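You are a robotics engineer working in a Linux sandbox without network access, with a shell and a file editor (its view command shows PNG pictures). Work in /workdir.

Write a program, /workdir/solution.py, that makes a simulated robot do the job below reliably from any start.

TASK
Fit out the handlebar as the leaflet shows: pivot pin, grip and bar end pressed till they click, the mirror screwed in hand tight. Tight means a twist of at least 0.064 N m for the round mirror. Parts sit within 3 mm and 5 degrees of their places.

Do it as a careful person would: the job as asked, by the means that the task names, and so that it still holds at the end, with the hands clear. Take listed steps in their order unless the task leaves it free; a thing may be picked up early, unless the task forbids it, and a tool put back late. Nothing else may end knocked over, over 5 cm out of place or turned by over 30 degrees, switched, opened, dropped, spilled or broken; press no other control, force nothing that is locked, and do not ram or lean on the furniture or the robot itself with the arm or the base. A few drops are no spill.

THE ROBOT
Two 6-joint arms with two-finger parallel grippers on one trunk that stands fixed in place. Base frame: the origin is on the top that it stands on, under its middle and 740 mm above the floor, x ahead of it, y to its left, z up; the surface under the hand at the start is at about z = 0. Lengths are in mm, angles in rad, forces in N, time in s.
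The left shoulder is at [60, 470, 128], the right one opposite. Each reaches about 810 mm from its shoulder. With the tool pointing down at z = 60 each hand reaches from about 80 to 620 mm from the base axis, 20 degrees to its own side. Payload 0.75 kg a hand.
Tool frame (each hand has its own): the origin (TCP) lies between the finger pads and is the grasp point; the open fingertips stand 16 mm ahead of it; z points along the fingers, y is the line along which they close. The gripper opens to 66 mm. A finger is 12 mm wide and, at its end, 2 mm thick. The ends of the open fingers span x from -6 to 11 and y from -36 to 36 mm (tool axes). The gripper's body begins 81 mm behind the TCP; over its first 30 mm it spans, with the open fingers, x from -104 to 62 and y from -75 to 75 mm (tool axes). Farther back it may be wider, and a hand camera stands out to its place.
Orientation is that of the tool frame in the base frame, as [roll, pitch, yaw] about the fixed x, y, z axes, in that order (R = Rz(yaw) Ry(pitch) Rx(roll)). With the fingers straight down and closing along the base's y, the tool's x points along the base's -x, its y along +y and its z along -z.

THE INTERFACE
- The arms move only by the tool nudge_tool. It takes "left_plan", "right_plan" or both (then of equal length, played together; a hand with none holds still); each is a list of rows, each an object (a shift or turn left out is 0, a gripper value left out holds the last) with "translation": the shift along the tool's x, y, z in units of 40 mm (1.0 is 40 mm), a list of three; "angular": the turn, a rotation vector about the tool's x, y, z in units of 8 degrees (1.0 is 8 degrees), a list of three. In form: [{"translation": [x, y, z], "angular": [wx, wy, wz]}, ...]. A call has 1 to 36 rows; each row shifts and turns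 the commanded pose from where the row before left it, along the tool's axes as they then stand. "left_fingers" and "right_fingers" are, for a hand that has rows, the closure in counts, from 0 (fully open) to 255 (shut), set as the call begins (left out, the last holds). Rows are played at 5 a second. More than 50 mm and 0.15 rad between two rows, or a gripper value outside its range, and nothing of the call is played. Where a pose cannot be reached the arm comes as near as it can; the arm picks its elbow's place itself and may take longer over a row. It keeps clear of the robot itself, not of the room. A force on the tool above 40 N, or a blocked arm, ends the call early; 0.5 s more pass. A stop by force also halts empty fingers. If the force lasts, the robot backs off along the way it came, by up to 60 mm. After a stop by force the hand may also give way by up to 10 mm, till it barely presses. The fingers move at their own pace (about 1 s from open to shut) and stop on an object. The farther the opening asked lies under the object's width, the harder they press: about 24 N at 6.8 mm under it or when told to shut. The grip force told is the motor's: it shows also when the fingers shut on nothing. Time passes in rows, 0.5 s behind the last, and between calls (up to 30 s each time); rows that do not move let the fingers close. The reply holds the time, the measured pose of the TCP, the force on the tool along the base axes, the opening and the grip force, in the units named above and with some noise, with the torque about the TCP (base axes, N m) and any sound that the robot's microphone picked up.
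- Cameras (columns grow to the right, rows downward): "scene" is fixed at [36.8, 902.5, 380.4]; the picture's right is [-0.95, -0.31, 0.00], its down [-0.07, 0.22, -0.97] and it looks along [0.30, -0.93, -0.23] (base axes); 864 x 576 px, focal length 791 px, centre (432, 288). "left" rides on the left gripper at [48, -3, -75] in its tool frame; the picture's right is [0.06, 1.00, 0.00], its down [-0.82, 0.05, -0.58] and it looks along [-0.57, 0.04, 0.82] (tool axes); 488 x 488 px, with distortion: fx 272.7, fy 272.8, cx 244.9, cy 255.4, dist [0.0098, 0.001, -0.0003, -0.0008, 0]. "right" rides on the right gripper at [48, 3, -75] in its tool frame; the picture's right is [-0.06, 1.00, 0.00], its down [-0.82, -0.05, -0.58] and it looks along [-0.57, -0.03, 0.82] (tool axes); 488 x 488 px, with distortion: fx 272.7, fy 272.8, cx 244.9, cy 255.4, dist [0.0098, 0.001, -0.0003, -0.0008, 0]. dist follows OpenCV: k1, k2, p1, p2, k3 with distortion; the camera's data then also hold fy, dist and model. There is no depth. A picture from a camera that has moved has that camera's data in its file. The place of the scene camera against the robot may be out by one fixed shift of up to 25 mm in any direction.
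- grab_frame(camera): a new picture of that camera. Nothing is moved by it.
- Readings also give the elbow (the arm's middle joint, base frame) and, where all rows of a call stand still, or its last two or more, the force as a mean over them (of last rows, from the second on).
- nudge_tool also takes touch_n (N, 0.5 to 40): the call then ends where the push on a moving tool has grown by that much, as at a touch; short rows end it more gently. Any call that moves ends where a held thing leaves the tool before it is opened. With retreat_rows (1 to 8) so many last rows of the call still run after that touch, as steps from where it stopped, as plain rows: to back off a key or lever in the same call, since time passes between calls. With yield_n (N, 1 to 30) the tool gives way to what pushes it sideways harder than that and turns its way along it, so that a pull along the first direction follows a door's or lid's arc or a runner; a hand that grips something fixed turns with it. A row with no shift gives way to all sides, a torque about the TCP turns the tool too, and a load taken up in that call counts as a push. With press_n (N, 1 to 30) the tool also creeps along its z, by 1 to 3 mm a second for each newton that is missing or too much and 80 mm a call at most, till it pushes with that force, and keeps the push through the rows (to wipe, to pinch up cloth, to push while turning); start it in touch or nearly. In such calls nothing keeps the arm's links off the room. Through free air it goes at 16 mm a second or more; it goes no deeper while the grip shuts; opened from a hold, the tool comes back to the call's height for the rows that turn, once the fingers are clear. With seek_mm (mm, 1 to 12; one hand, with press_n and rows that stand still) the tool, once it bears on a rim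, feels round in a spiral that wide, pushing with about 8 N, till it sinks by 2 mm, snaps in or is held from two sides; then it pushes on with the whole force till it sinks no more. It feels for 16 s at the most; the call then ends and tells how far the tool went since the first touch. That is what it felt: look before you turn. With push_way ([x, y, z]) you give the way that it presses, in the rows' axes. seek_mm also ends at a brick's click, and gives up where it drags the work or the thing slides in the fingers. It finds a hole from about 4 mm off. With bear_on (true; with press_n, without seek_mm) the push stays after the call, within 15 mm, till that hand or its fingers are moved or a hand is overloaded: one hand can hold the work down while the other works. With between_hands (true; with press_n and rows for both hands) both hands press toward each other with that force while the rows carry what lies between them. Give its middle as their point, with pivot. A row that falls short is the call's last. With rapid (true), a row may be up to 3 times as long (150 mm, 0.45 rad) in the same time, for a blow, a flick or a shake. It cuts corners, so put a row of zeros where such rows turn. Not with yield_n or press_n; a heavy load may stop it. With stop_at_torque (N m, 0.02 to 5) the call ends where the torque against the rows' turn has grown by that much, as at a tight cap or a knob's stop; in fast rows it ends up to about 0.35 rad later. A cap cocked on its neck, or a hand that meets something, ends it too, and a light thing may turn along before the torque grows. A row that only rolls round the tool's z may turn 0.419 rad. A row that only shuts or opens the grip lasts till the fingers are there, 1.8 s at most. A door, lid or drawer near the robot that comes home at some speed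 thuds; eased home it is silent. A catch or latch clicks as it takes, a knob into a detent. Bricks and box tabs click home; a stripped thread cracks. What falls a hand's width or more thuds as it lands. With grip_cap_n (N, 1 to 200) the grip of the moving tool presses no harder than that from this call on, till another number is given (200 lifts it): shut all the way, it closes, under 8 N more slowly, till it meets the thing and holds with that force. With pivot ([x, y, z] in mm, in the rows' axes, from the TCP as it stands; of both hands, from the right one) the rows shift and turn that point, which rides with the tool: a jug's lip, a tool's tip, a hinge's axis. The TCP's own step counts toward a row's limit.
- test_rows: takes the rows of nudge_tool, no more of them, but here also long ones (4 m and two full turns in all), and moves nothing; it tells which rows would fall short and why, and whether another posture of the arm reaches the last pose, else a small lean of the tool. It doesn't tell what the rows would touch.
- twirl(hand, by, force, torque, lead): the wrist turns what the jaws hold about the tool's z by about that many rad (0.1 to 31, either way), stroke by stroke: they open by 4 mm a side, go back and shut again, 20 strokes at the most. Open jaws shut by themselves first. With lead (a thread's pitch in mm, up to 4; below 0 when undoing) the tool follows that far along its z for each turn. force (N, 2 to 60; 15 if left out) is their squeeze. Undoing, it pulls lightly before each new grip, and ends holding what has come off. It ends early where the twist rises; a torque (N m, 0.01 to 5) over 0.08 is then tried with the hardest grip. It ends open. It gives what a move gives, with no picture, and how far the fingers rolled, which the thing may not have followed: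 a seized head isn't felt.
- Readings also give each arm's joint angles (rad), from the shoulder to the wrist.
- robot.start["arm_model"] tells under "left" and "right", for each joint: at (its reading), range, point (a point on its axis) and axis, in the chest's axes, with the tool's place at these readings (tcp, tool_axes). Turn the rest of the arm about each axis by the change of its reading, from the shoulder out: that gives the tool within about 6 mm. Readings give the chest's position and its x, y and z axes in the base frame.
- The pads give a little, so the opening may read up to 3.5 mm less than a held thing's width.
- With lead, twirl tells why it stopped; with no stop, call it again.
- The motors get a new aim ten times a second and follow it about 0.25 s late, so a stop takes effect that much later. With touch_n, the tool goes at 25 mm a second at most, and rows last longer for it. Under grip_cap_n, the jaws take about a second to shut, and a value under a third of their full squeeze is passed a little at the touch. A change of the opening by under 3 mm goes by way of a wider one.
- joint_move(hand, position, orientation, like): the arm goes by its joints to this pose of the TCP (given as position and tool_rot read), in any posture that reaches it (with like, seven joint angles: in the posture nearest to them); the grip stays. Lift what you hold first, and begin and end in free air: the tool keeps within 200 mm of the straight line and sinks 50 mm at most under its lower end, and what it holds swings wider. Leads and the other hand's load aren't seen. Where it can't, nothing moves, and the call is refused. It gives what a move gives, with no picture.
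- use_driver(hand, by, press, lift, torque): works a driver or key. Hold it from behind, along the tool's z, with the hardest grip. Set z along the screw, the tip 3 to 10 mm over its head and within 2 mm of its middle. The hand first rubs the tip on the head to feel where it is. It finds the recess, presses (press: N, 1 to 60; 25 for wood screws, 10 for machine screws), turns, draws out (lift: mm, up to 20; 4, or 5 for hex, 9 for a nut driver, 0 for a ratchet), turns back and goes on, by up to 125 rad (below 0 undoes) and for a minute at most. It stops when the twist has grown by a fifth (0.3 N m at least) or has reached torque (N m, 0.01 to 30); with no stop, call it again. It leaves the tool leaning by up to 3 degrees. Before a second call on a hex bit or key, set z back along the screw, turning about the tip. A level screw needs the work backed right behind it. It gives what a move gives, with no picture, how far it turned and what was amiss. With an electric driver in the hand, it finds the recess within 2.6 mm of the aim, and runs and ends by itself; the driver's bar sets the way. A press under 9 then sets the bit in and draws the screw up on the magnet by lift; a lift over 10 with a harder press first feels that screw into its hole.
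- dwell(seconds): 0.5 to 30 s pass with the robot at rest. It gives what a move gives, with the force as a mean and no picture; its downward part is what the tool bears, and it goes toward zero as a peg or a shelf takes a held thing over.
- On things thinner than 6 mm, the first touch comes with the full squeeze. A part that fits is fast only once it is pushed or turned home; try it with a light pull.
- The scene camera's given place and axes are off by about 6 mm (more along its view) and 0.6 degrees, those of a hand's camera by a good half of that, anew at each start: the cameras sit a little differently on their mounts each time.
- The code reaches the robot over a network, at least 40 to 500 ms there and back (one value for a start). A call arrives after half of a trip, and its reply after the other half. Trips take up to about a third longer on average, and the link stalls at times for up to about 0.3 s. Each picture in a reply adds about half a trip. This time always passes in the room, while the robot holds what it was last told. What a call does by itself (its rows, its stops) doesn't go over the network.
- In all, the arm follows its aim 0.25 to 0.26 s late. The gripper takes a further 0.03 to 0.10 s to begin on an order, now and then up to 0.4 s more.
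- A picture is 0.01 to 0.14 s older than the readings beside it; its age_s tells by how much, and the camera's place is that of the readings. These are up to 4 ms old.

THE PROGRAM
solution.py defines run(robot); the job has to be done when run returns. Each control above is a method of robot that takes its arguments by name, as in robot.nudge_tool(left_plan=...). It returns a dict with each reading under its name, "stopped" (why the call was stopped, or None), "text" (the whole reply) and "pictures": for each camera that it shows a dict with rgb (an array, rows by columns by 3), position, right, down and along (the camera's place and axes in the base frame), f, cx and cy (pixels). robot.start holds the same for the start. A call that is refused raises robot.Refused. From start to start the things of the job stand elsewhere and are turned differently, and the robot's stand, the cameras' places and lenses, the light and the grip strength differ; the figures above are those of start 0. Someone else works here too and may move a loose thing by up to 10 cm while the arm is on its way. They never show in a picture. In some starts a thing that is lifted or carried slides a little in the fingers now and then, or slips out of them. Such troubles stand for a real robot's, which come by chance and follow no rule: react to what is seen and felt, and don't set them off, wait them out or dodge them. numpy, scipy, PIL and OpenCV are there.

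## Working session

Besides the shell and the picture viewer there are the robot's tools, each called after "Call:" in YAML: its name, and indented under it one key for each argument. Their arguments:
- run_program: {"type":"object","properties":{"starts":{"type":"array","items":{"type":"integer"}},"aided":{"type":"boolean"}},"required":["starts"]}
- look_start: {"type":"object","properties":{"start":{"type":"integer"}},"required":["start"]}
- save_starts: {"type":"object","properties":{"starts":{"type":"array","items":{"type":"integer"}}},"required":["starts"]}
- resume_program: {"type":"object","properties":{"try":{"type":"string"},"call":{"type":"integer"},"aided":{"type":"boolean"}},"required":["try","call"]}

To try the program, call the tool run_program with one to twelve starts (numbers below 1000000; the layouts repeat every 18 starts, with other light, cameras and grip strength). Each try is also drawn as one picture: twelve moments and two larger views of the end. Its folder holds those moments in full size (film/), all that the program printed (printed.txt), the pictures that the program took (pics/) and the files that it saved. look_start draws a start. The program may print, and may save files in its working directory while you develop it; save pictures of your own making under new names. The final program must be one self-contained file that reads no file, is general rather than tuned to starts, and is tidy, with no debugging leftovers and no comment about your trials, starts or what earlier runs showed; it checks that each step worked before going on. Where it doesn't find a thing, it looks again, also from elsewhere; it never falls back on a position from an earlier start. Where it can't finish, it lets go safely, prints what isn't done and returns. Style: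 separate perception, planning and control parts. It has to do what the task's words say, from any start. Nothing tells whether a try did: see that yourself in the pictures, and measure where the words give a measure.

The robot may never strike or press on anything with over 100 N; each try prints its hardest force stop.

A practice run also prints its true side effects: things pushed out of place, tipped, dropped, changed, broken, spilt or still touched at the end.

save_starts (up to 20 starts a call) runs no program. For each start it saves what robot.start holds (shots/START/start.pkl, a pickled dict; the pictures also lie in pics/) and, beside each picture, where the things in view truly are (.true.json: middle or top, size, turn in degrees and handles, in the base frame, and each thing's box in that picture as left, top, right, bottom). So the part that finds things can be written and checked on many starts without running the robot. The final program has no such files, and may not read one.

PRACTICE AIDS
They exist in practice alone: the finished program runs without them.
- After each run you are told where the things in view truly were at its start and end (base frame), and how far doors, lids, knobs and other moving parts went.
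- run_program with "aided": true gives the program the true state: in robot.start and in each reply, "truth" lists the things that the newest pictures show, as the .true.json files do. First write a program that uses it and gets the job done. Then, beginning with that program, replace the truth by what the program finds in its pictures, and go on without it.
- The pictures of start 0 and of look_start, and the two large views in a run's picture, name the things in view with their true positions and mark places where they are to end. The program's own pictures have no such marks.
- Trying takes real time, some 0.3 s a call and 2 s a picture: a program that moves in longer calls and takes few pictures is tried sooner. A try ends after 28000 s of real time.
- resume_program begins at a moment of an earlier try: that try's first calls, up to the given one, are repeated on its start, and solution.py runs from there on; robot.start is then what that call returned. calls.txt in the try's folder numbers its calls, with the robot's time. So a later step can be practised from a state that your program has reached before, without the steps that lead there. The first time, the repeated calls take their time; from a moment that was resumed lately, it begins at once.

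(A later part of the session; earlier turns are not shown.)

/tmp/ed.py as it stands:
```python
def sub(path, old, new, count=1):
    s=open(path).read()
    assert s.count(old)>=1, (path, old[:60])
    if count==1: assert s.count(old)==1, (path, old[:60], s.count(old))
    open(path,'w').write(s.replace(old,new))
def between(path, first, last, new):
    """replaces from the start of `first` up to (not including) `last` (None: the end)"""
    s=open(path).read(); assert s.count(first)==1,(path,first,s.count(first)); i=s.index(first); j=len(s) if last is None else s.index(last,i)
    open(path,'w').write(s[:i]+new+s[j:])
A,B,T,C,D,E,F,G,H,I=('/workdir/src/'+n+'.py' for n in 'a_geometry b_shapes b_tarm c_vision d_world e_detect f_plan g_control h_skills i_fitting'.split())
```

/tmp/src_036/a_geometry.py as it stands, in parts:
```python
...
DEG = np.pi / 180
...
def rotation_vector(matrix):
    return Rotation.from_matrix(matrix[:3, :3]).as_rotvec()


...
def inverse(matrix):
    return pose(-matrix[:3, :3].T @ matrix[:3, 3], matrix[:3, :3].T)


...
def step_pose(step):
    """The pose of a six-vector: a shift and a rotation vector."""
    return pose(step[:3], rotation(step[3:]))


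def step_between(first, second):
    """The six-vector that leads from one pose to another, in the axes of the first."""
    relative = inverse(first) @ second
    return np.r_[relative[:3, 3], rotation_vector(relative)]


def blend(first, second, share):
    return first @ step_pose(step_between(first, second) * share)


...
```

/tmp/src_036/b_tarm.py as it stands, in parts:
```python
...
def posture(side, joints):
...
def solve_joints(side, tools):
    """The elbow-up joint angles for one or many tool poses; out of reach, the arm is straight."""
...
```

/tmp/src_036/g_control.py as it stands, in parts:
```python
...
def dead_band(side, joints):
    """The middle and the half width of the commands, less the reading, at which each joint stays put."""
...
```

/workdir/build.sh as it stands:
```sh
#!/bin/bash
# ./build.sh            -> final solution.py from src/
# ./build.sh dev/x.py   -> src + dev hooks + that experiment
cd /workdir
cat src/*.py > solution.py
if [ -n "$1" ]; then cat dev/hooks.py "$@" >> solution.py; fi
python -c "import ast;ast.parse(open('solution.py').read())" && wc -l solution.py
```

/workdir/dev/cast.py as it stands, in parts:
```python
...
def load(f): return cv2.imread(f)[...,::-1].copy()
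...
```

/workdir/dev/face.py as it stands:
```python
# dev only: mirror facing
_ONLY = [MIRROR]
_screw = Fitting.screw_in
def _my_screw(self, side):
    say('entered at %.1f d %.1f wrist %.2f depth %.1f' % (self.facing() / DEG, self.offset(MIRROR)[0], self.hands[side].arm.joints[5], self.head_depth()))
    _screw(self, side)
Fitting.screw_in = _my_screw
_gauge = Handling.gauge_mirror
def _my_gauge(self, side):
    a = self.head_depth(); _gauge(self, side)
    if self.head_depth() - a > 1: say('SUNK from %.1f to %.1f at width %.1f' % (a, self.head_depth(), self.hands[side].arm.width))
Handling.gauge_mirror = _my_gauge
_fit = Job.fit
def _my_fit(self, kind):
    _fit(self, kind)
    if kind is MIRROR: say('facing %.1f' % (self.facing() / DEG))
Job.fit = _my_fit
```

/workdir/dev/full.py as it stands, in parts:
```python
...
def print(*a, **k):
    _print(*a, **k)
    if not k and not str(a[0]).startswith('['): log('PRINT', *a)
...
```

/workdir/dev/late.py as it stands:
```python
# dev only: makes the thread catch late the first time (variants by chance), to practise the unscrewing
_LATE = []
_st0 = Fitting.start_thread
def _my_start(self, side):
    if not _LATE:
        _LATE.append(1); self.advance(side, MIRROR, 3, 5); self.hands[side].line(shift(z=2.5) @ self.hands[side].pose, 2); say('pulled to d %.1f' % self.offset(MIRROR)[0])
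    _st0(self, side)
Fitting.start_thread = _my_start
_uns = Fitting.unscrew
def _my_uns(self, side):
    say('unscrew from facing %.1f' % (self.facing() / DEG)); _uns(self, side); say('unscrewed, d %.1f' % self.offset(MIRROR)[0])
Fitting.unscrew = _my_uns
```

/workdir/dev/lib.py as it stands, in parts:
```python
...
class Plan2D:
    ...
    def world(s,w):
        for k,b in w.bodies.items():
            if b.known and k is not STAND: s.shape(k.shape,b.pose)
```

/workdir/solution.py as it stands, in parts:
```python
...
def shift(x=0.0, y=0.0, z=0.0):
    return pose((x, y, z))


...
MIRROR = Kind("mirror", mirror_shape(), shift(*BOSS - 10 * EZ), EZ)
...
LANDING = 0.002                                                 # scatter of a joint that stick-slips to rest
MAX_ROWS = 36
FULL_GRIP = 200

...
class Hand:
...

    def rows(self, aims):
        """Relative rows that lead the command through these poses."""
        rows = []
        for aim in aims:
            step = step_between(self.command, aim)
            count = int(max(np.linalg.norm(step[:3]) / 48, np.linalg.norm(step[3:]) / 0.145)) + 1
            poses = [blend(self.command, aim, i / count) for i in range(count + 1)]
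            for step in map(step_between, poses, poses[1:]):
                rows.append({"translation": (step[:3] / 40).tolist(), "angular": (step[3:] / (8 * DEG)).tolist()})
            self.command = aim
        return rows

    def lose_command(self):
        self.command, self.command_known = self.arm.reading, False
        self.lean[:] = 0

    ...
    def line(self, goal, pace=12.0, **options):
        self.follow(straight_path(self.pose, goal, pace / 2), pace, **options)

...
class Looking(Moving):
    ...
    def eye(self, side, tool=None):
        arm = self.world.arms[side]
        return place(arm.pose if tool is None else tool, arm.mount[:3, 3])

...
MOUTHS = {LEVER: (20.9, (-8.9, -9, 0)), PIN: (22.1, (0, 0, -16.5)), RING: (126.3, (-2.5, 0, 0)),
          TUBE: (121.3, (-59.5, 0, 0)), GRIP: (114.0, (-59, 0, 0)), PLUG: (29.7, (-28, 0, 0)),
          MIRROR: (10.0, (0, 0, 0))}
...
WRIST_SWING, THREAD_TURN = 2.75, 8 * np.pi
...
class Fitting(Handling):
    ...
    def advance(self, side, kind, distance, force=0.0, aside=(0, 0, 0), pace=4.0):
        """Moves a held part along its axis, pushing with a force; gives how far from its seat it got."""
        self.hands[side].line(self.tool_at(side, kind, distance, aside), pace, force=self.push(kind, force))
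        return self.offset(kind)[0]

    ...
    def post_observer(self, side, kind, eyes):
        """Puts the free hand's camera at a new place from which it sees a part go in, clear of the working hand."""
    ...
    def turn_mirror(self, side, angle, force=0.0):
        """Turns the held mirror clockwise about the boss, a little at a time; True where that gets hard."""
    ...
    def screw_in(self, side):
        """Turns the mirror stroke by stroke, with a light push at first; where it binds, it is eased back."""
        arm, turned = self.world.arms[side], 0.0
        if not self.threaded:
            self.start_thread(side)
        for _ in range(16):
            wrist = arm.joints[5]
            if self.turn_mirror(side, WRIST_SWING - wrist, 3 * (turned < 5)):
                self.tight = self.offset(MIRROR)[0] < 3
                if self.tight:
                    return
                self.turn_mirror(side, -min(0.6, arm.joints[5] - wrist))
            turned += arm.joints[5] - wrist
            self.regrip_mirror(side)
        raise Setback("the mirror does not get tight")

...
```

```bash
cd /workdir; cat > /tmp/drift.py <<'EOF'
import sys,pickle,numpy as np
sys.path.insert(0,'/workdir'); 
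src=''.join(open('/workdir/src/'+n+'.py').read() for n in 'a_geometry b_shapes b_tarm c_vision d_world e_detect f_plan g_control'.split())
exec(src)
np.set_printoptions(suppress=True,precision=1,linewidth=200)
D=pickle.load(open(sys.argv[1]+'/joints.pkl','rb'))
step=int(sys.argv[2])
L=[d for d in D if d[0]=='left']
for i,(side,cmd,rd,F,T) in enumerate(L):
    if i%step: continue
    qc,qr=solve_joints(side,cmd),solve_joints(side,rd)
    mid,half=dead_band(side,qr)
    rest=posture(side,qr+mid).tool
    print(i,'pos',rd[:3,3].round(),'q5 %.2f'%qr[5],'cmd-rest',(cmd[:3,3]-rest[:3,3]),'rot',rotation_vector(cmd@inverse(rest))/DEG,'F',np.array(F))
EOF
python /tmp/drift.py runs/037_start91 6 | head -80; grep REPLY runs/037_start91/log.txt | cut -c1-220 | head
```

```text
0 pos [309. 289. 289.] q5 -0.03 cmd-rest [ 0.8  1.2 -4. ] rot [0.3 0.3 0.1] F [ 0.8 -1.   0.8]
6 pos [352. -80. 129.] q5 -0.03 cmd-rest [ 0.3 -1.5  2.5] rot [-0.2 -0.3 -0.1] F [ 5.  -8.7  2.6]
12 pos [270. 124. 104.] q5 -2.77 cmd-rest [-0.3 -0.4  0.2] rot [-0.   0.  -0.1] F [ 0.2  0.9 -1.8]
18 pos [341. 319. 141.] q5 0.92 cmd-rest [0.7 0.  0.4] rot [-0.1 -0.1  0.2] F [-0.3 -0.6 -1.2]
24 pos [270.  79. 235.] q5 0.60 cmd-rest [-1.1  2.   6.2] rot [-1.  -0.3  0.2] F [  6.9 -10.4   4.9]
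30 pos [269.  78. 235.] q5 2.75 cmd-rest [  1.1  -1.6 -10.1] rot [ 1.2  1.  -0.4] F [-3.9  6.5 -0.7]
36 pos [268.  78. 235.] q5 0.39 cmd-rest [-1.2  2.9  5.2] rot [-0.4  0.1 -0.2] F [ 3.7 -6.8  0. ]
42 pos [268.  80. 280.] q5 -0.39 cmd-rest [ 1.2 -0.6 -1.4] rot [0.3 0.3 0.3] F [ 3.2 -6.2  4.7]
48 pos [269.  78. 235.] q5 2.74 cmd-rest [ 0.9 -2.5 -7. ] rot [ 0.9  0.5 -0.4] F [-4.5  8.2  0.4]
54 pos [268.  79. 235.] q5 0.39 cmd-rest [-0.5  3.1  7.9] rot [-0.7 -0.3 -0.1] F [  6.3 -10.8   3.6]
60 pos [268.  80. 280.] q5 -0.39 cmd-rest [ 1.4 -0.1 -1.9] rot [0.2 0.3 0.2] F [-2.   3.8 -3.5]
66 pos [268.  78. 236.] q5 2.74 cmd-rest [ 0.2 -0.1  0.5] rot [-0.   0.1 -0.3] F [-4.9  6.8 -8.6]
72 pos [268.  78. 233.] q5 0.38 cmd-rest [-2.1  2.1  7.7] rot [-1.2 -0.4 -0.5] F [ 5.  -7.6 -0.2]
78 pos [269.  78. 275.] q5 -0.39 cmd-rest [1.  1.4 1.8] rot [-0.3 -0.1  0.1] F [ 1.2 -0.8 -0.6]
84 pos [268.  78. 232.] q5 2.74 cmd-rest [-0.6  2.   4.8] rot [-0.5 -0.2 -0.3] F [ 5.2 -9.   3.7]
90 pos [268.  80. 233.] q5 -0.11 cmd-rest [-1.6  2.2  7.6] rot [-0.6 -0.2 -0.3] F [  7.8 -11.6   2.2]
96 pos [270.  80. 233.] q5 1.61 cmd-rest [ 1.5 -1.  -0.3] rot [-0.2  0.1  0. ] F [-2.9  5.6 -4.8]
102 pos [270.  78. 232.] q5 2.75 cmd-rest [0.5 0.6 0.3] rot [ 0.1  0.1 -0. ] F [-1.5  2.9 -3. ]
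108 pos [270.  78. 232.] q5 0.46 cmd-rest [-0.2 -0.7  3.2] rot [-0.4 -0.  -0.5] F [ -3.8   5.4 -11.7]
114 pos [269.  76. 275.] q5 1.00 cmd-rest [0.3 0.7 1.7] rot [-0.1 -0.1  0.1] F [ 1.5 -1.3  0. ]
120 pos [269.  78. 231.] q5 0.86 cmd-rest [ 1.   0.  -1.1] rot [-0.   0.   0.1] F [ 0.9 -0.7  0. ]
126 pos [270.  79. 230.] q5 -0.34 cmd-rest [-1.3  3.5  8.9] rot [-0.8 -0.3  0.5] F [  6.2 -11.3  -0.1]
132 pos [268.  80. 234.] q5 1.58 cmd-rest [ 1.2 -0.3 -2.9] rot [0.2 0.2 0.3] F [ 3.7 -4.3  4.4]
138 pos [270.  78. 235.] q5 -1.56 cmd-rest [-0.1 -0.4  0.5] rot [-0.1 -0.   0.2] F [ 2.7 -3.9  3. ]
144 pos [270.  79. 234.] q5 0.01 cmd-rest [ 1.4 -2.  -2.8] rot [0.5 0.1 0.5] F [-2.5  7.2 -1.3]
150 pos [267.  80. 235.] q5 1.56 cmd-rest [ 2.2 -0.7 -1.7] rot [0.1 0.3 0.2] F [-2.9  4.3 -3.9]
156 pos [271.  78. 236.] q5 -1.56 cmd-rest [-0.1 -0.3  0.4] rot [-0.1  0.   0. ] F [-2.   4.2 -5.4]
162 pos [271.  77. 234.] q5 0.01 cmd-rest [ 2.8 -1.2 -3.1] rot [0.2 0.3 0.7] F [-4.8  8.5 -2.5]
168 pos [266.  80. 236.] q5 1.56 cmd-rest [ 2.4 -0.2 -2.4] rot [0.3 0.4 0.3] F [-4.1  6.5 -3.9]
174 pos [272.  79. 238.] q5 -1.56 cmd-rest [ 0.  -0.4  0.4] rot [0.2 0.1 0.1] F [ 3.8 -6.9  5.6]
180 pos [271.  77. 237.] q5 0.01 cmd-rest [ 2.5 -1.1 -3.3] rot [0.3 0.3 0.4] F [-4.1 10.5 -2.9]
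186 pos [268.  79. 237.] q5 1.57 cmd-rest [ 1.3  0.4 -1.2] rot [0.2 0.2 0. ] F [ 2.1 -5.4  3.7]
192 pos [269.  77. 236.] q5 0.13 cmd-rest [ 0.8 -2.6 -2.6] rot [0.1 0.3 0.1] F [-2.   7.6 -0.2]
198 pos [271.  78. 237.] q5 -1.57 cmd-rest [ 0.6  0.4 -0.5] rot [0.1 0.4 0.1] F [ 4.8 -5.9  7.2]
204 pos [269.  77. 236.] q5 1.28 cmd-rest [ 2.7 -1.8 -2.5] rot [0.  0.3 0.2] F [-3.4  6.5 -0.1]
210 pos [270.  79. 236.] q5 -0.42 cmd-rest [-0.   1.5  1.8] rot [0.1 0.3 0.4] F [ 5.3 -8.1  7.3]
216 pos [270.  78. 235.] q5 0.60 cmd-rest [ 0.  -0.5  0.7] rot [0.6 0.3 0.1] F [ 6.3 -9.1  9.3]
222 pos [268.  83. 236.] q5 0.04 cmd-rest [-0.4 -2.9 -1.8] rot [ 0.9  0.9 -0.3] F [ 2.7 -1.8  2.7]
228 pos [264.  78. 237.] q5 -1.58 cmd-rest [ 2.4 -3.5 -1.8] rot [0.9 1.1 0.2] F [-3.5  7.   0.1]
234 pos [270.  82. 235.] q5 0.56 cmd-rest [ 0.4 -3.4  1.3] rot [ 0.1  0.7 -0.4] F [ 4.4 -5.4  2.9]
240 pos [265.  80. 235.] q5 -1.05 cmd-rest [ 1.9 -2.5 -2.2] rot [0.6 0.9 0.1] F [-1.7  4.4 -1.7]
246 pos [265.  81. 277.] q5 0.58 cmd-rest [ 5.6 -1.5  3.9] rot [-0.1  0.1  0.1] F [ 0.2  0.7 -1. ]
252 pos [267.  81. 237.] q5 -0.52 cmd-rest [ 0.1 -2.9 -1.5] rot [ 1.   1.2 -0.4] F [3.  0.9 0.1]
258 pos [270.  82. 236.] q5 0.55 cmd-rest [-1.8 -0.3  1.3] rot [ 0.5  0.9 -1.1] F [ 12.6 -14.6   7.6]
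264 pos [268.  82. 240.] q5 -0.10 cmd-rest [-0.3 -2.9 -2. ] rot [ 0.8  1.2 -1. ] F [ 3.3  2.6 -1.6]
270 pos [264.  85. 244.] q5 0.57 cmd-rest [ 4.3  0.2 10. ] rot [-1.   0.3 -0.2] F [ 2.4 -3.5 -0.4]
276 pos [265.  82. 246.] q5 0.58 cmd-rest [  7.   -2.6 -17.3] rot [ 2.3  2.  -0. ] F [ 1.6 -4.9 22.3]
282 pos [263.  83. 245.] q5 0.58 cmd-rest [ 6.4 -1.3  2.2] rot [ 0.2  0.5 -0.1] F [-1.8  2.3 -3. ]
288 pos [263.  82. 244.] q5 0.58 cmd-rest [  7.7  -4.3 -10.3] rot [1.5 1.3 0.1] F [-4.1  8.1  4.5]
294 pos [261.  81. 243.] q5 0.58 cmd-rest [5.6 1.4 0.7] rot [0.2 0.4 0.1] F [ 4.1 -6.9  7.7]
300 pos [263.  81. 243.] q5 0.60 cmd-rest [6.  1.3 0.4] rot [ 0.4  0.5 -0. ] F [ 3.2 -6.7  8.9]
306 pos [265.  81. 242.] q5 0.62 cmd-rest [  9.   -0.7 -20.5] rot [ 2.6  2.  -0.1] F [ 0.  -0.4 18.9]
312 pos [264.  81. 239.] q5 0.63 cmd-rest [ 5.  -0.6  0.3] rot [ 0.3  0.7 -0.3] F [ 2.6 -4.3  5.2]
318 pos [265.  81. 239.] q5 0.64 cmd-rest [ 5.4 -0.5 -0.7] rot [ 0.4  0.8 -0.2] F [ 2.2 -2.5  4.7]
324 pos [268.  78. 238.] q5 0.66 cmd-rest [ 5.   3.1 12.7] rot [-1.1 -0.  -0. ] F [ 1.6 -4.8 -2. ]
330 pos [270.  81. 232.] q5 0.67 cmd-rest [4.1 0.2 5.1] rot [-0.3  0.5 -0.2] F [-0.8  1.1 -4.3]
336 pos [269.  82. 235.] q5 0.67 cmd-rest [ 5.1 -0.1  3.7] rot [-0.1  0.5 -0.1] F [ 3.4 -3.2  1.6]
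342 pos [273.  81. 234.] q5 1.38 cmd-rest [  6.2  -2.8 -10.3] rot [ 1.5  1.7 -0.7] F [-3.5  6.4  4.8]
348 pos [266.  78. 236.] q5 -0.71 cmd-rest [ 5.1 -0.1 -1.1] rot [ 0.5  0.7 -0.3] F [ 2.7 -3.   2.9]
354 pos [271.  78. 235.] q5 2.76 cmd-rest [  4.4  -3.  -10.6] rot [ 1.6  1.6 -0.6] F [-2.7  8.3  2.9]
360 pos [270.  81. 234.] q5 0.39 cmd-rest [ 5.9 -2.7 -8.4] rot [ 1.3  1.4 -0.5] F [-4.5  8.4  1.3]
366 pos [265.  79. 276.] q5 -0.40 cmd-rest [6.8 0.1 0.6] rot [ 0.4  0.8 -0. ] F [ 1.1 -4.2  3.2]
372 pos [270.  79. 231.] q5 2.75 cmd-rest [ 4.4 -2.8 -7.9] rot [ 1.4  1.2 -0.6] F [-2.2  4.5  3.5]
378 pos [269.  81. 230.] q5 0.13 cmd-rest [3.6 0.9 4.9] rot [-0.   0.7 -0.6] F [ 5.3 -8.4  6. ]
384 pos [268.  77. 226.] q5 2.75 cmd-rest [ 4.3 -0.1  2.2] rot [ 0.3  0.9 -0.2] F [ 3.3 -4.2  3.3]
390 pos [273.  85. 226.] q5 1.37 cmd-rest [ 0.8  0.2 -7.3] rot [ 2.   2.1 -1.1] F [ 6.1 -7.5  4.5]
396 pos [267.  81. 230.] q5 -0.70 cmd-rest [ 4.7 -1.4  0.4] rot [ 0.4  0.8 -0.1] F [ 1.5 -1.9  1.7]
402 pos [270.  77. 229.] q5 2.75 cmd-rest [ 3.4 -3.1 -7.3] rot [ 1.   1.1 -0.6] F [-4.   9.5  1.7]
408 pos [267.  80. 228.] q5 -0.11 cmd-rest [2.7 1.6 6.7] rot [-0.4  0.4 -0.2] F [ 4.1 -7.3  0.1]
414 pos [270.  81. 228.] q5 1.61 cmd-rest [ 5.2 -2.9 -7.8] rot [ 1.   1.3 -0.2] F [-2.8  6.2  2.4]
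420 pos [270.  79. 228.] q5 2.75 cmd-rest [ 3.2 -0.6 -0.7] rot [ 0.3  0.9 -0.1] F [ 1.8 -2.1  1.1]
426 pos [270.  80. 228.] q5 0.46 cmd-rest [ 5.1 -2.4 -8.4] rot [ 1.1  1.4 -0.6] F [-2.2  5.6  6.7]
432 pos [267.  77. 264.] q5 1.00 cmd-rest [4.9 1.1 6.1] rot [-0.2  0.4 -0.1] F [ 3.  -4.6  1.9]
438 pos [266.  79. 240.] q5 -2.29 cmd-rest [4.6 0.4 3.7] rot [0.2 0.4 0.1] F [ 0.9 -2.5  0.9]
444 pos [269.  78. 224.] q5 -2.29 cmd-rest [2.7 1.5 6.3] rot [0.1 0.5 0.1] F [ 4.3 -7.7  0.5]
450 pos [343.  66. 224.] q5 1.59 cmd-rest [ 4.9 -2.1 -8.6] rot [ 1.2  1.5 -0.1] F [-0.1  2.9  2.3]
```

```bash
cd /workdir; python /tmp/drift.py runs/037_start91 1 | sed -n '196,275p' | awk '{ if ($0 ~ /27[0-9]\.\]|28[0-9]\.\]/) print }' | cut -c1-150; echo; for s in 88 95 90 96 97; do echo == $s;  python /tmp/drift.py runs/037_start$s 1 | grep -E " 2[6-9][0-9]\.\] q5" | awk 'NR%5==0' | cut -c1-130; done; sed -n '350,358p' runs/037_start91/calls.txt | cut -c1-400
```

```text
201 pos [268.  77. 282.] q5 1.57 cmd-rest [ 1.9 -0.3 -1.1] rot [0.2 0.3 0.2] F [ 0.7 -2.2  1. ]
218 pos [267.  80. 277.] q5 0.59 cmd-rest [ 3.1 -2.1  4.1] rot [-0.   0.2 -0.1] F [-2.8  5.2 -5.3]
232 pos [267.  81. 277.] q5 0.58 cmd-rest [ 4.  -1.6  2.9] rot [-0.1  0.2 -0.2] F [-2.1  3.8 -3.3]
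246 pos [265.  81. 277.] q5 0.58 cmd-rest [ 5.6 -1.5  3.9] rot [-0.1  0.1  0.1] F [ 0.2  0.7 -1. ]
260 pos [262.  79. 280.] q5 0.54 cmd-rest [8.  0.  0.2] rot [ 0.2  0.3 -0.1] F [-0.5  0.7 -1.1]
271 pos [257.  86. 274.] q5 0.55 cmd-rest [ 6.1 -0.9  4.8] rot [-0.2  0.3 -0.2] F [-0.7  2.7 -4. ]

== 88
57 pos [232.  89. 283.] q5 -0.40 cmd-rest [ 0.1 -2.4 -2.2] rot [0.5 0.2 0.3] F [-0.4  1.6 -1.9]
102 pos [235.  88. 274.] q5 -0.39 cmd-rest [-1.1 -0.8  3.4] rot [-0.5 -0.3  0.1] F [ 0.5 -1.6  0. ]
139 pos [235.  89. 276.] q5 0.55 cmd-rest [-2.4 -1.  -0.5] rot [ 0.3  0.  -0.3] F [ 2.4 -5.   4.8]
181 pos [233.  88. 278.] q5 1.57 cmd-rest [-1.2 -1.5  0.2] rot [ 0.2  0.2 -0.1] F [-2.6  4.5 -3.6]
248 pos [236.  88. 281.] q5 0.29 cmd-rest [-3.6  0.5  0.1] rot [-0.6 -0.1 -0.1] F [ 1.2 -2.9  1.5]
326 pos [233.  87. 280.] q5 -0.40 cmd-rest [-3.6  1.7  1.8] rot [-0.1  0.2 -0.3] F [ 0.4  1.5 -2. ]
378 pos [235.  87. 278.] q5 -0.38 cmd-rest [-3.6  2.9  0.5] rot [-0.2  0.3 -0. ] F [-0.6 -0.3 -1.5]
391 pos [236.  87. 277.] q5 -2.59 cmd-rest [-3.6  1.2 -1.3] rot [-0.1  0.2 -0.4] F [ 1.9 -4.9  3.2]
423 pos [232.  91. 266.] q5 1.61 cmd-rest [ -0.6  -5.6 -35.1] rot [ 3.9  2.  -0.3] F [-3.3  7.2 31.6]
== 95
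51 pos [243.  67. 280.] q5 -0.39 cmd-rest [-1.5 -0.2  2.4] rot [-0.3 -0.  -0.1] F [ 2.4 -3.7  0.6]
96 pos [241.  64. 278.] q5 -0.39 cmd-rest [-0.7  0.7  2. ] rot [-0.3 -0.4  0.2] F [-1.9  3.5 -4.5]
125 pos [243.  64. 278.] q5 0.56 cmd-rest [-1.3  1.1 -0.2] rot [ 0.1 -0.2  0.1] F [ 1.4 -5.   3.2]
173 pos [239.  64. 282.] q5 1.56 cmd-rest [ 0.8  1.7 -1.5] rot [ 0.2 -0.1 -0.3] F [-2.   2.8 -4.1]
244 pos [242.  67. 283.] q5 0.31 cmd-rest [ 0.6 -2.2 -0.7] rot [ 0.1 -0.2  0.1] F [-2.   3.6 -4.3]
286 pos [243.  62. 260.] q5 0.29 cmd-rest [ 0.1 -4.   1.9] rot [-0.5  0.1 -0.4] F [-1.7  5.8 -2.6]
350 pos [237.  63. 283.] q5 -0.41 cmd-rest [2.6 1.8 2.3] rot [ 0.5 -0.  -0.5] F [-0.2 -1.5  0.5]
390 pos [265.  81. 295.] q5 2.38 cmd-rest [2.5 2.2 4.6] rot [ 0.1 -0.2 -0.5] F [ 2.1 -3.7  2.3]
423 pos [236.  66. 278.] q5 1.56 cmd-rest [5.3 0.9 3.2] rot [ 0.2 -0.  -0.4] F [-1.5  4.1 -3.4]
475 pos [236.  65. 284.] q5 1.55 cmd-rest [6.5 0.5 1.4] rot [ 0.2  0.1 -0.5] F [-2.3  4.7 -4.8]
569 pos [236.  66. 284.] q5 -0.40 cmd-rest [ 6.5 -1.2 -4.1] rot [ 1.   0.1 -0.3] F [-3.4  6.1 -4.4]
621 pos [239.  66. 273.] q5 -0.39 cmd-rest [4.9 0.2 4.1] rot [ 0.2 -0.2 -0.4] F [ 2.1 -3.1  1.6]
== 90
70 pos [229.  26. 276.] q5 -0.39 cmd-rest [1.1 1.5 0.7] rot [-0.3  0.1  0.4] F [-0.3  0.  -1.6]
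128 pos [229.  25. 276.] q5 0.43 cmd-rest [0.4 0.2 0.5] rot [-0.   0.2  0. ] F [-2.9  8.5 -6.6]
142 pos [229.  26. 276.] q5 1.58 cmd-rest [ 1.   1.  -0.5] rot [0.2 0.1 0.1] F [-0.3 -0.8 -0.1]
187 pos [230.  27. 277.] q5 1.57 cmd-rest [-1.  -1.3  1. ] rot [ 0.3  0.  -0.2] F [-2.1  4.3 -4.5]
253 pos [226.  26. 277.] q5 0.08 cmd-rest [3.4 0.7 2.7] rot [-0.3 -0.1 -0.7] F [  3.7 -10.5   6.3]
325 pos [228.  29. 282.] q5 -0.39 cmd-rest [ 2.8 -1.8 -3.4] rot [-0.1  0.1 -0.5] F [-3.2  9.9 -7.1]
370 pos [227.  26. 277.] q5 -0.39 cmd-rest [ 2.4 -1.4 -0.7] rot [-0.2 -0.  -0.5] F [-0.3  2.8 -2.5]
== 96
68 pos [249.  74. 279.] q5 -0.39 cmd-rest [-1.4 -1.9  0.2] rot [0.1 0.2 0.1] F [-3.6  7.5 -6.4]
127 pos [250.  76. 273.] q5 -0.38 cmd-rest [-1.8 -1.4  2.7] rot [-0.1  0.2  0. ] F [ 0.   0.5 -1.9]
140 pos [250.  72. 272.] q5 0.63 cmd-rest [-1.4  0.2  4.1] rot [-0.   0.1  0.2] F [ 1.7 -4.3  2.6]
192 pos [248.  77. 276.] q5 1.57 cmd-rest [-0.7 -1.9  4. ] rot [0.2 0.3 0.1] F [-1.8  4.7 -4.2]
263 pos [249.  73. 277.] q5 0.32 cmd-rest [-1.1 -0.   4.4] rot [-0.3  0.1 -0.3] F [ 2.  -4.7  2.1]
319 pos [244.  77. 281.] q5 -0.40 cmd-rest [ 4.7 -3.7 -2.5] rot [ 0.5  0.7 -0.5] F [ 2.2 -4.5  3.5]
371 pos [242.  77. 277.] q5 -0.42 cmd-rest [ 5.5 -5.1 -1.4] rot [ 0.6  0.9 -0.5] F [-1.5  2.7 -3.4]
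== 97
55 pos [240.  66. 280.] q5 -0.40 cmd-rest [ 0.   0.6 -2. ] rot [0.1 0.2 0. ] F [-0.8 -1.7  0.2]
107 pos [241.  68. 278.] q5 -0.40 cmd-rest [ 0.5  0.3 -2.7] rot [0.1 0.2 0.1] F [ 0.  -2.1  0.7]
135 pos [242.  68. 276.] q5 1.58 cmd-rest [ 0.2 -0.7 -4.1] rot [-0.   0.1  0.1] F [-1.3  2.8 -2.5]
180 pos [242.  66. 278.] q5 1.57 cmd-rest [-1.3 -0.3 -2.6] rot [-0.   0.2 -0.2] F [ 2.2 -3.3  1.6]
245 pos [240.  66. 277.] q5 -0.40 cmd-rest [-0.1 -0.9  1.7] rot [-0.5 -0.3  0.2] F [-1.4  4.9 -5.3]
290 pos [241.  68. 276.] q5 -0.38 cmd-rest [ 1.1  0.1 -1.5] rot [0.2 0.2 0.5] F [ 1.1 -6.5  4.4]
332 pos [302. 381. 280.] q5 0.01 cmd-rest [-0.8  0.5 -2.2] rot [-0.1  0.6  0.3] F [-0.1 -0.8  1.7]
350 841.5 s nudge_tool
351 843.4 s nudge_tool
352 845.4 s nudge_tool
353 854.3 s nudge_tool
354 862.5 s nudge_tool
355 870.6 s nudge_tool
356 872.0 s nudge_tool
357 873.1 s nudge_tool
358 874.8 s nudge_tool
```

```bash
cd /workdir; sed -n '/^def step_pose/,/^def blend/p' src/a_geometry.py; cat > dev/tiny.py <<'EOF'
# dev only: are very small rows played as given?
def run(robot):
    np.set_printoptions(suppress=True, precision=2)
    def pose(r, s):
        P = np.eye(4); P[:3, :3] = Rotation.from_euler('xyz', r[s + '_tool_rot']).as_matrix(); P[:3, 3] = r[s + '_position']; return P
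    home = {'left': [300, 350, 290], 'right': [300, -350, 290]}
    def shake():
        rows = [{'translation': [.5, .5, -.5], 'angular': [.6, .6, .6]}]
        back = step_between(step_pose(np.r_[20, 20, -20, [.6 * 8 * DEG] * 3]), np.eye(4))
        rows += [{}] * 2 + [{'translation': (back[:3] / 40).tolist(), 'angular': (back[3:] / 8 / DEG).tolist()}] + [{}] * 3
        rows = [r or {'translation': [0, 0, 0]} for r in rows]
        return robot.nudge_tool(left_plan=rows, right_plan=rows)
    tests = [((.0024, 0, 0, 0, 0, 0), (.0004, .0004, 0, .0044, 0, 0)),
             ((.0014, 0, -.0014, .0014, 0, .1), (.004, 0, -.004, .004, .004, .1)),
             ((.01, 0, -.0014, 0, 0, 0), (0, 0, 0, .0009, .0009, .1))]
    for pair in tests:
        for s in home: robot.joint_move(hand=s, position=home[s], orientation=[np.pi, 0, np.pi])
        r0 = shake(); n = 4
        for k in range(n):
            robot.nudge_tool(**{s + '_plan': [{'translation': list(t[:3]), 'angular': list(t[3:])}] * 36 for s, t in zip(home, pair)})
        # undo it all in long rows
        plans = {}
        for s, t in zip(home, pair):
            total = np.linalg.matrix_power(step_pose(np.r_[np.array(t[:3]) * 40, np.array(t[3:]) * 8 * DEG]), 36 * n)
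            ps = [blend(total, np.eye(4), i / 16) for i in range(17)]
            plans[s + '_plan'] = [{'translation': (d[:3] / 40).tolist(), 'angular': (d[3:] / 8 / DEG).tolist()} for d in map(step_between, ps, ps[1:])]
            print(s, t, 'total', step_between(np.eye(4), total) / np.r_[1, 1, 1, DEG, DEG, DEG])
        robot.nudge_tool(**plans); r1 = shake()
        for s in home: print(s, 'left over', step_between(pose(r0, s), pose(r1, s)) / np.r_[1, 1, 1, DEG, DEG, DEG])
EOF
cat src/a_geometry.py dev/tiny.py > solution.py; python -c "import ast;ast.parse(open('solution.py').read())"
```

```text
def step_pose(step):
    """The pose of a six-vector: a shift and a rotation vector."""
    return pose(step[:3], rotation(step[3:]))


def step_between(first, second):
    """The six-vector that leads from one pose to another, in the axes of the first."""
    relative = inverse(first) @ second
    return np.r_[relative[:3, 3], rotation_vector(relative)]


def blend(first, second, share):
```

Call:
run_program:
  starts: [0]

```text
start 0: the program ran to its end; ended at 125 s after 27 calls; force stops 0; side effects: none; picture: runs/038_start0/film.png
truly, at the start (base frame, mm): handlebar stub middle [308.0, -34.0, 57.0], turned 89.0 degrees; brake lever middle [171.0, 174.0, 6.0], turned 118.0 degrees; blue thrust ring middle [230.0, -299.0, 30.0], turned -61.0 degrees; throttle tube middle [297.0, -367.0, 31.0], turned -80.0 degrees; pivot pin middle [323.0, 168.0, 17.0], turned 3.0 degrees; hand grip middle [381.0, -376.0, 35.0], turned 91.0 degrees; red bar end middle [217.0, -400.0, 29.0], turned 83.0 degrees; round mirror middle [384.0, 302.0, 95.0], turned -77.0 degrees; grip board middle [317.0, -370.0, 12.0], turned -97.0 degrees; lever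 board middle [300.0, 283.0, 17.0], turned -77.0 degrees; teal t-shirt middle [465.0, 742.0, 38.0], its own corners (two of the hem, then the upper outer ends) [[337.0, 791.0, 6.0], [407.0, 634.0, 6.0], [484.0, 661.0, 18.0], [428.0, 795.0, 5.0]], the middle of its top edge [508.0, 660.0, 8.0], 13% lying open; washing basket middle [343.0, 734.0, 43.0], turned -90.0 degrees; teal t-shirt middle [213.0, 732.0, 40.0], its own corners (two of the hem, then the upper outer ends) [[278.0, 752.0, 6.0], [266.0, 762.0, 6.0], [298.0, 727.0, 5.0], [249.0, 847.0, 44.0]], the middle of its top edge [165.0, 764.0, 80.0], 12% lying open
truly, at the end (base frame, mm): handlebar stub middle [308.0, -34.0, 57.0], turned 89.0 degrees; brake lever middle [171.0, 174.0, 6.0], turned 118.0 degrees; blue thrust ring middle [230.0, -299.0, 30.0], turned -61.0 degrees; throttle tube middle [297.0, -367.0, 31.0], turned -80.0 degrees; pivot pin middle [323.0, 168.0, 17.0], turned 3.0 degrees; hand grip middle [381.0, -376.0, 35.0], turned 91.0 degrees; red bar end middle [217.0, -400.0, 29.0], turned 83.0 degrees; round mirror middle [384.0, 302.0, 95.0], turned -77.0 degrees; grip board middle [317.0, -370.0, 12.0], turned -97.0 degrees; lever board middle [300.0, 283.0, 17.0], turned -77.0 degrees
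left (0.0024, 0, 0, 0, 0, 0) total [13.82  0.    0.    0.    0.    0.  ]
right (0.0004, 0.0004, 0, 0.0044, 0, 0) total [2.3  2.3  0.1  5.07 0.   0.  ]
left left over [-1.2   1.   -0.31 -0.11  0.17 -0.  ]
right left over [-3.01 -2.99  0.79  0.39  0.41  0.29]
left (0.0014, 0, -0.0014, 0.0014, 0, 0.1) total [  3.61   5.77  -8.     1.61   0.   115.2 ]
right (0.004, 0, -0.004, 0.004, 0.004, 0.1) total [  9.32  16.41 -23.15   4.61   4.61 115.2 ]
left left over [ 1.9   5.78 -6.31 -0.13  0.11 -0.  ]
right left over [ 2.71  1.7  -4.67 -0.23 -0.23  0.  ]
left (0.01, 0, -0.0014, 0, 0, 0) total [57.6   0.   -8.06  0.    0.    0.  ]
right (0, 0, 0, 0.0009, 0.0009, 0.1) total [  0.     0.     0.     1.04   1.04 115.2 ]
left left over [-0.27  2.26 -7.31 -0.   -0.17  0.  ]
right left over [ 2.3  -0.   -0.05 -0.06  0.57 -0.01]
```

```bash
cd /workdir; python - <<'EOF'
s=open('dev/tiny.py').read()
a=s.index("        rows = [{'translation': [.5"); b=s.index("        return robot.nudge_tool(left_plan=rows")
s=s[:a]+'''        z = {'translation': [0, 0, 0]}
        rows = [{'translation': [.5, .5, .5]}] * 3 + [z] * 2 + [{'translation': [-.5, -.5, -.5]}] * 2 + [{'translation': [-.125, -.125, -.125]}] * 4 + [z] * 3
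'''+s[b:]
a=s.index("    tests = ["); b=s.index("    for pair in tests")
s=s[:a]+'''    tests = [((0, 0, 0, 0, 0, 0), (0, 0, 0, 0, 0, 0)), ((.0024, .0026, 0, 0, 0, 0), (.0004, .0006, 0, .0044, .0046, 0)),
             ((0, 0, -.0014, .0014, 0, .05), (.004, 0, -.004, .004, .004, .05)),
             ((.01, 0, -.002, 0, 0, 0), (0, 0, -.002, .001, .001, .05))]
'''+s[b:]
s=s.replace("r0 = shake(); n = 4","shake(); r0 = shake(); n = 8 * any(pair[0])").replace("robot.nudge_tool(**plans); r1","robot.nudge_tool(**plans); shake(); r1")
open('dev/tiny.py','w').write(s)
EOF
cat src/a_geometry.py dev/tiny.py > solution.py; python -c "import ast;ast.parse(open('solution.py').read())"
```

```text
(no output)
```

Call:
run_program:
  starts: [1]

```text
start 1: the program ran to its end; ended at 286 s after 52 calls; force stops 0; side effects: none; picture: runs/039_start1/film.png
truly, at the start (base frame, mm): handlebar stub middle [270.0, -20.0, 57.0], turned 126.0 degrees; brake lever middle [154.0, 292.0, 12.0], turned 21.0 degrees; blue thrust ring middle [199.0, -270.0, 30.0], turned -62.0 degrees; throttle tube middle [265.0, -340.0, 31.0], turned -81.0 degrees; pivot pin middle [300.0, 403.0, 26.0], turned 30.0 degrees; hand grip middle [349.0, -351.0, 35.0], turned 90.0 degrees; red bar end middle [185.0, -371.0, 29.0], turned 82.0 degrees; round mirror middle [342.0, 315.0, 95.0], turned -84.0 degrees; grip board middle [285.0, -343.0, 12.0], turned -98.0 degrees; handlebar leaflet middle [556.0, 44.0, 133.0], turned -85.0 degrees; lever board middle [257.0, 305.0, 17.0], turned -84.0 degrees
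truly, at the end (base frame, mm): handlebar stub middle [270.0, -20.0, 57.0], turned 126.0 degrees; brake lever middle [154.0, 292.0, 12.0], turned 21.0 degrees; blue thrust ring middle [199.0, -270.0, 30.0], turned -62.0 degrees; throttle tube middle [265.0, -340.0, 31.0], turned -81.0 degrees; pivot pin middle [300.0, 403.0, 26.0], turned 30.0 degrees; hand grip middle [349.0, -351.0, 35.0], turned 90.0 degrees; red bar end middle [185.0, -371.0, 29.0], turned 82.0 degrees; round mirror middle [342.0, 315.0, 95.0], turned -84.0 degrees; grip board middle [285.0, -343.0, 12.0], turned -98.0 degrees; lever board middle [257.0, 305.0, 17.0], turned -84.0 degrees; handlebar leaflet middle [556.0, 44.0, 133.0], turned -85.0 degrees
left (0, 0, 0, 0, 0, 0) total [0. 0. 0. 0. 0. 0.]
right (0, 0, 0, 0, 0, 0) total [0. 0. 0. 0. 0. 0.]
left left over [ 1.1  -0.9   0.6  -0.11  0.    0.  ]
right left over [ 1.09 -1.8  -0.19  0.11  0.   -0.  ]
left (0.0024, 0.0026, 0, 0, 0, 0) total [27.65 29.95  0.    0.    0.    0.  ]
right (0.0004, 0.0006, 0, 0.0044, 0.0046, 0) total [ 4.62  6.9   0.18 10.14 10.6   0.  ]
left left over [ 2.01 -2.59 -1.2  -0.11  0.    0.  ]
right left over [-4.92 -7.78 -0.7   1.21  1.03 -0.19]
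left (0, 0, -0.0014, 0.0014, 0, 0.05) total [ -0.25   0.32 -16.12   3.23   0.   115.2 ]
right (0.004, 0, -0.004, 0.004, 0.004, 0.05) total [ 16.15  33.2  -46.34   9.22   9.22 115.2 ]
left left over [  0.6   -2.03 -13.11   0.11  -0.23  -0.  ]
right left over [  4.28   8.24 -11.92   0.11  -0.86  -0.17]
left (0.01, 0, -0.002, 0, 0, 0) total [115.2    0.   -23.04   0.     0.     0.  ]
right (0, 0, -0.002, 0.001, 0.001, 0.05) total [ -0.58   0.07 -23.03   2.3    2.3  115.2 ]
left left over [ 0.04  0.12 -5.3   0.11 -0.    0.11]
right left over [-1.85  0.69 -6.81 -0.    0.92  0.07]
```

```bash
cd /workdir; cat > /tmp/e2.py <<'EOF'
exec(open('/tmp/ed.py').read())
between(G, "    def rows(self, aims):", "    def lose_command(self):", '''    def rows(self, aims):
        """Relative rows that lead the command through these poses, rounded as the robot plays them."""
        rows = []
        for aim in aims:
            step = step_between(self.command, aim)
            count = int(max(np.linalg.norm(step[:3]) / 48, np.linalg.norm(step[3:]) / 0.145)) + 1
            for waypoint in [blend(self.command, aim, (i + 1) / count) for i in range(count)]:
                step = np.round(step_between(self.command, waypoint) / ROW_GRAIN) * ROW_GRAIN
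                rows.append({"translation": (step[:3] / 40).tolist(), "angular": (step[3:] / (8 * DEG)).tolist()})
                self.command = self.command @ step_pose(step)
        return rows

''')
sub(G, "MAX_ROWS = 36\n", "ROW_GRAIN = np.repeat([0.1, 0.01 * DEG], 3)                     # the steps in which rows shift and turn\nMAX_ROWS = 36\n")
sub(I, '''        arm, turned = self.world.arms[side], 0.0
        self.post_observer(side, MIRROR, [])
        self.tight = False
        for _ in range(14):
            wrist = arm.joints[5]
            self.turn_mirror(side, min(-np.pi / 2 - wrist, -0.1), -5)
            turned += wrist - arm.joints[5]
            if turned > THREAD_TURN + 0.5:
                self.advance(side, MIRROR, MOUTHS[MIRROR][0] + 1)
''', '''        hand, turned = self.hands[side], 0.0
        self.post_observer(side, MIRROR, [])
        self.tight = False
        for _ in range(14):
            wrist = hand.arm.joints[5]
            self.turn_mirror(side, min(-np.pi / 2 - wrist, -0.1), -5)
            turned += wrist - hand.arm.joints[5]
            if turned > THREAD_TURN + 0.5:
                hand.line(shift(z=7) @ hand.pose, pace=3)
''')
EOF
python /tmp/e2.py && ./build.sh dev/full.py dev/face.py dev/late.py && python dev/names.py solution.py | grep -v "unused local\|long lines" | head; cp /tmp/drift.py dev/drift.py
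```

```text
3011 solution.py
unused globals ['_st', 'io', 'put_truth', 'truth_of']
unused methods ['persistent_id']
```

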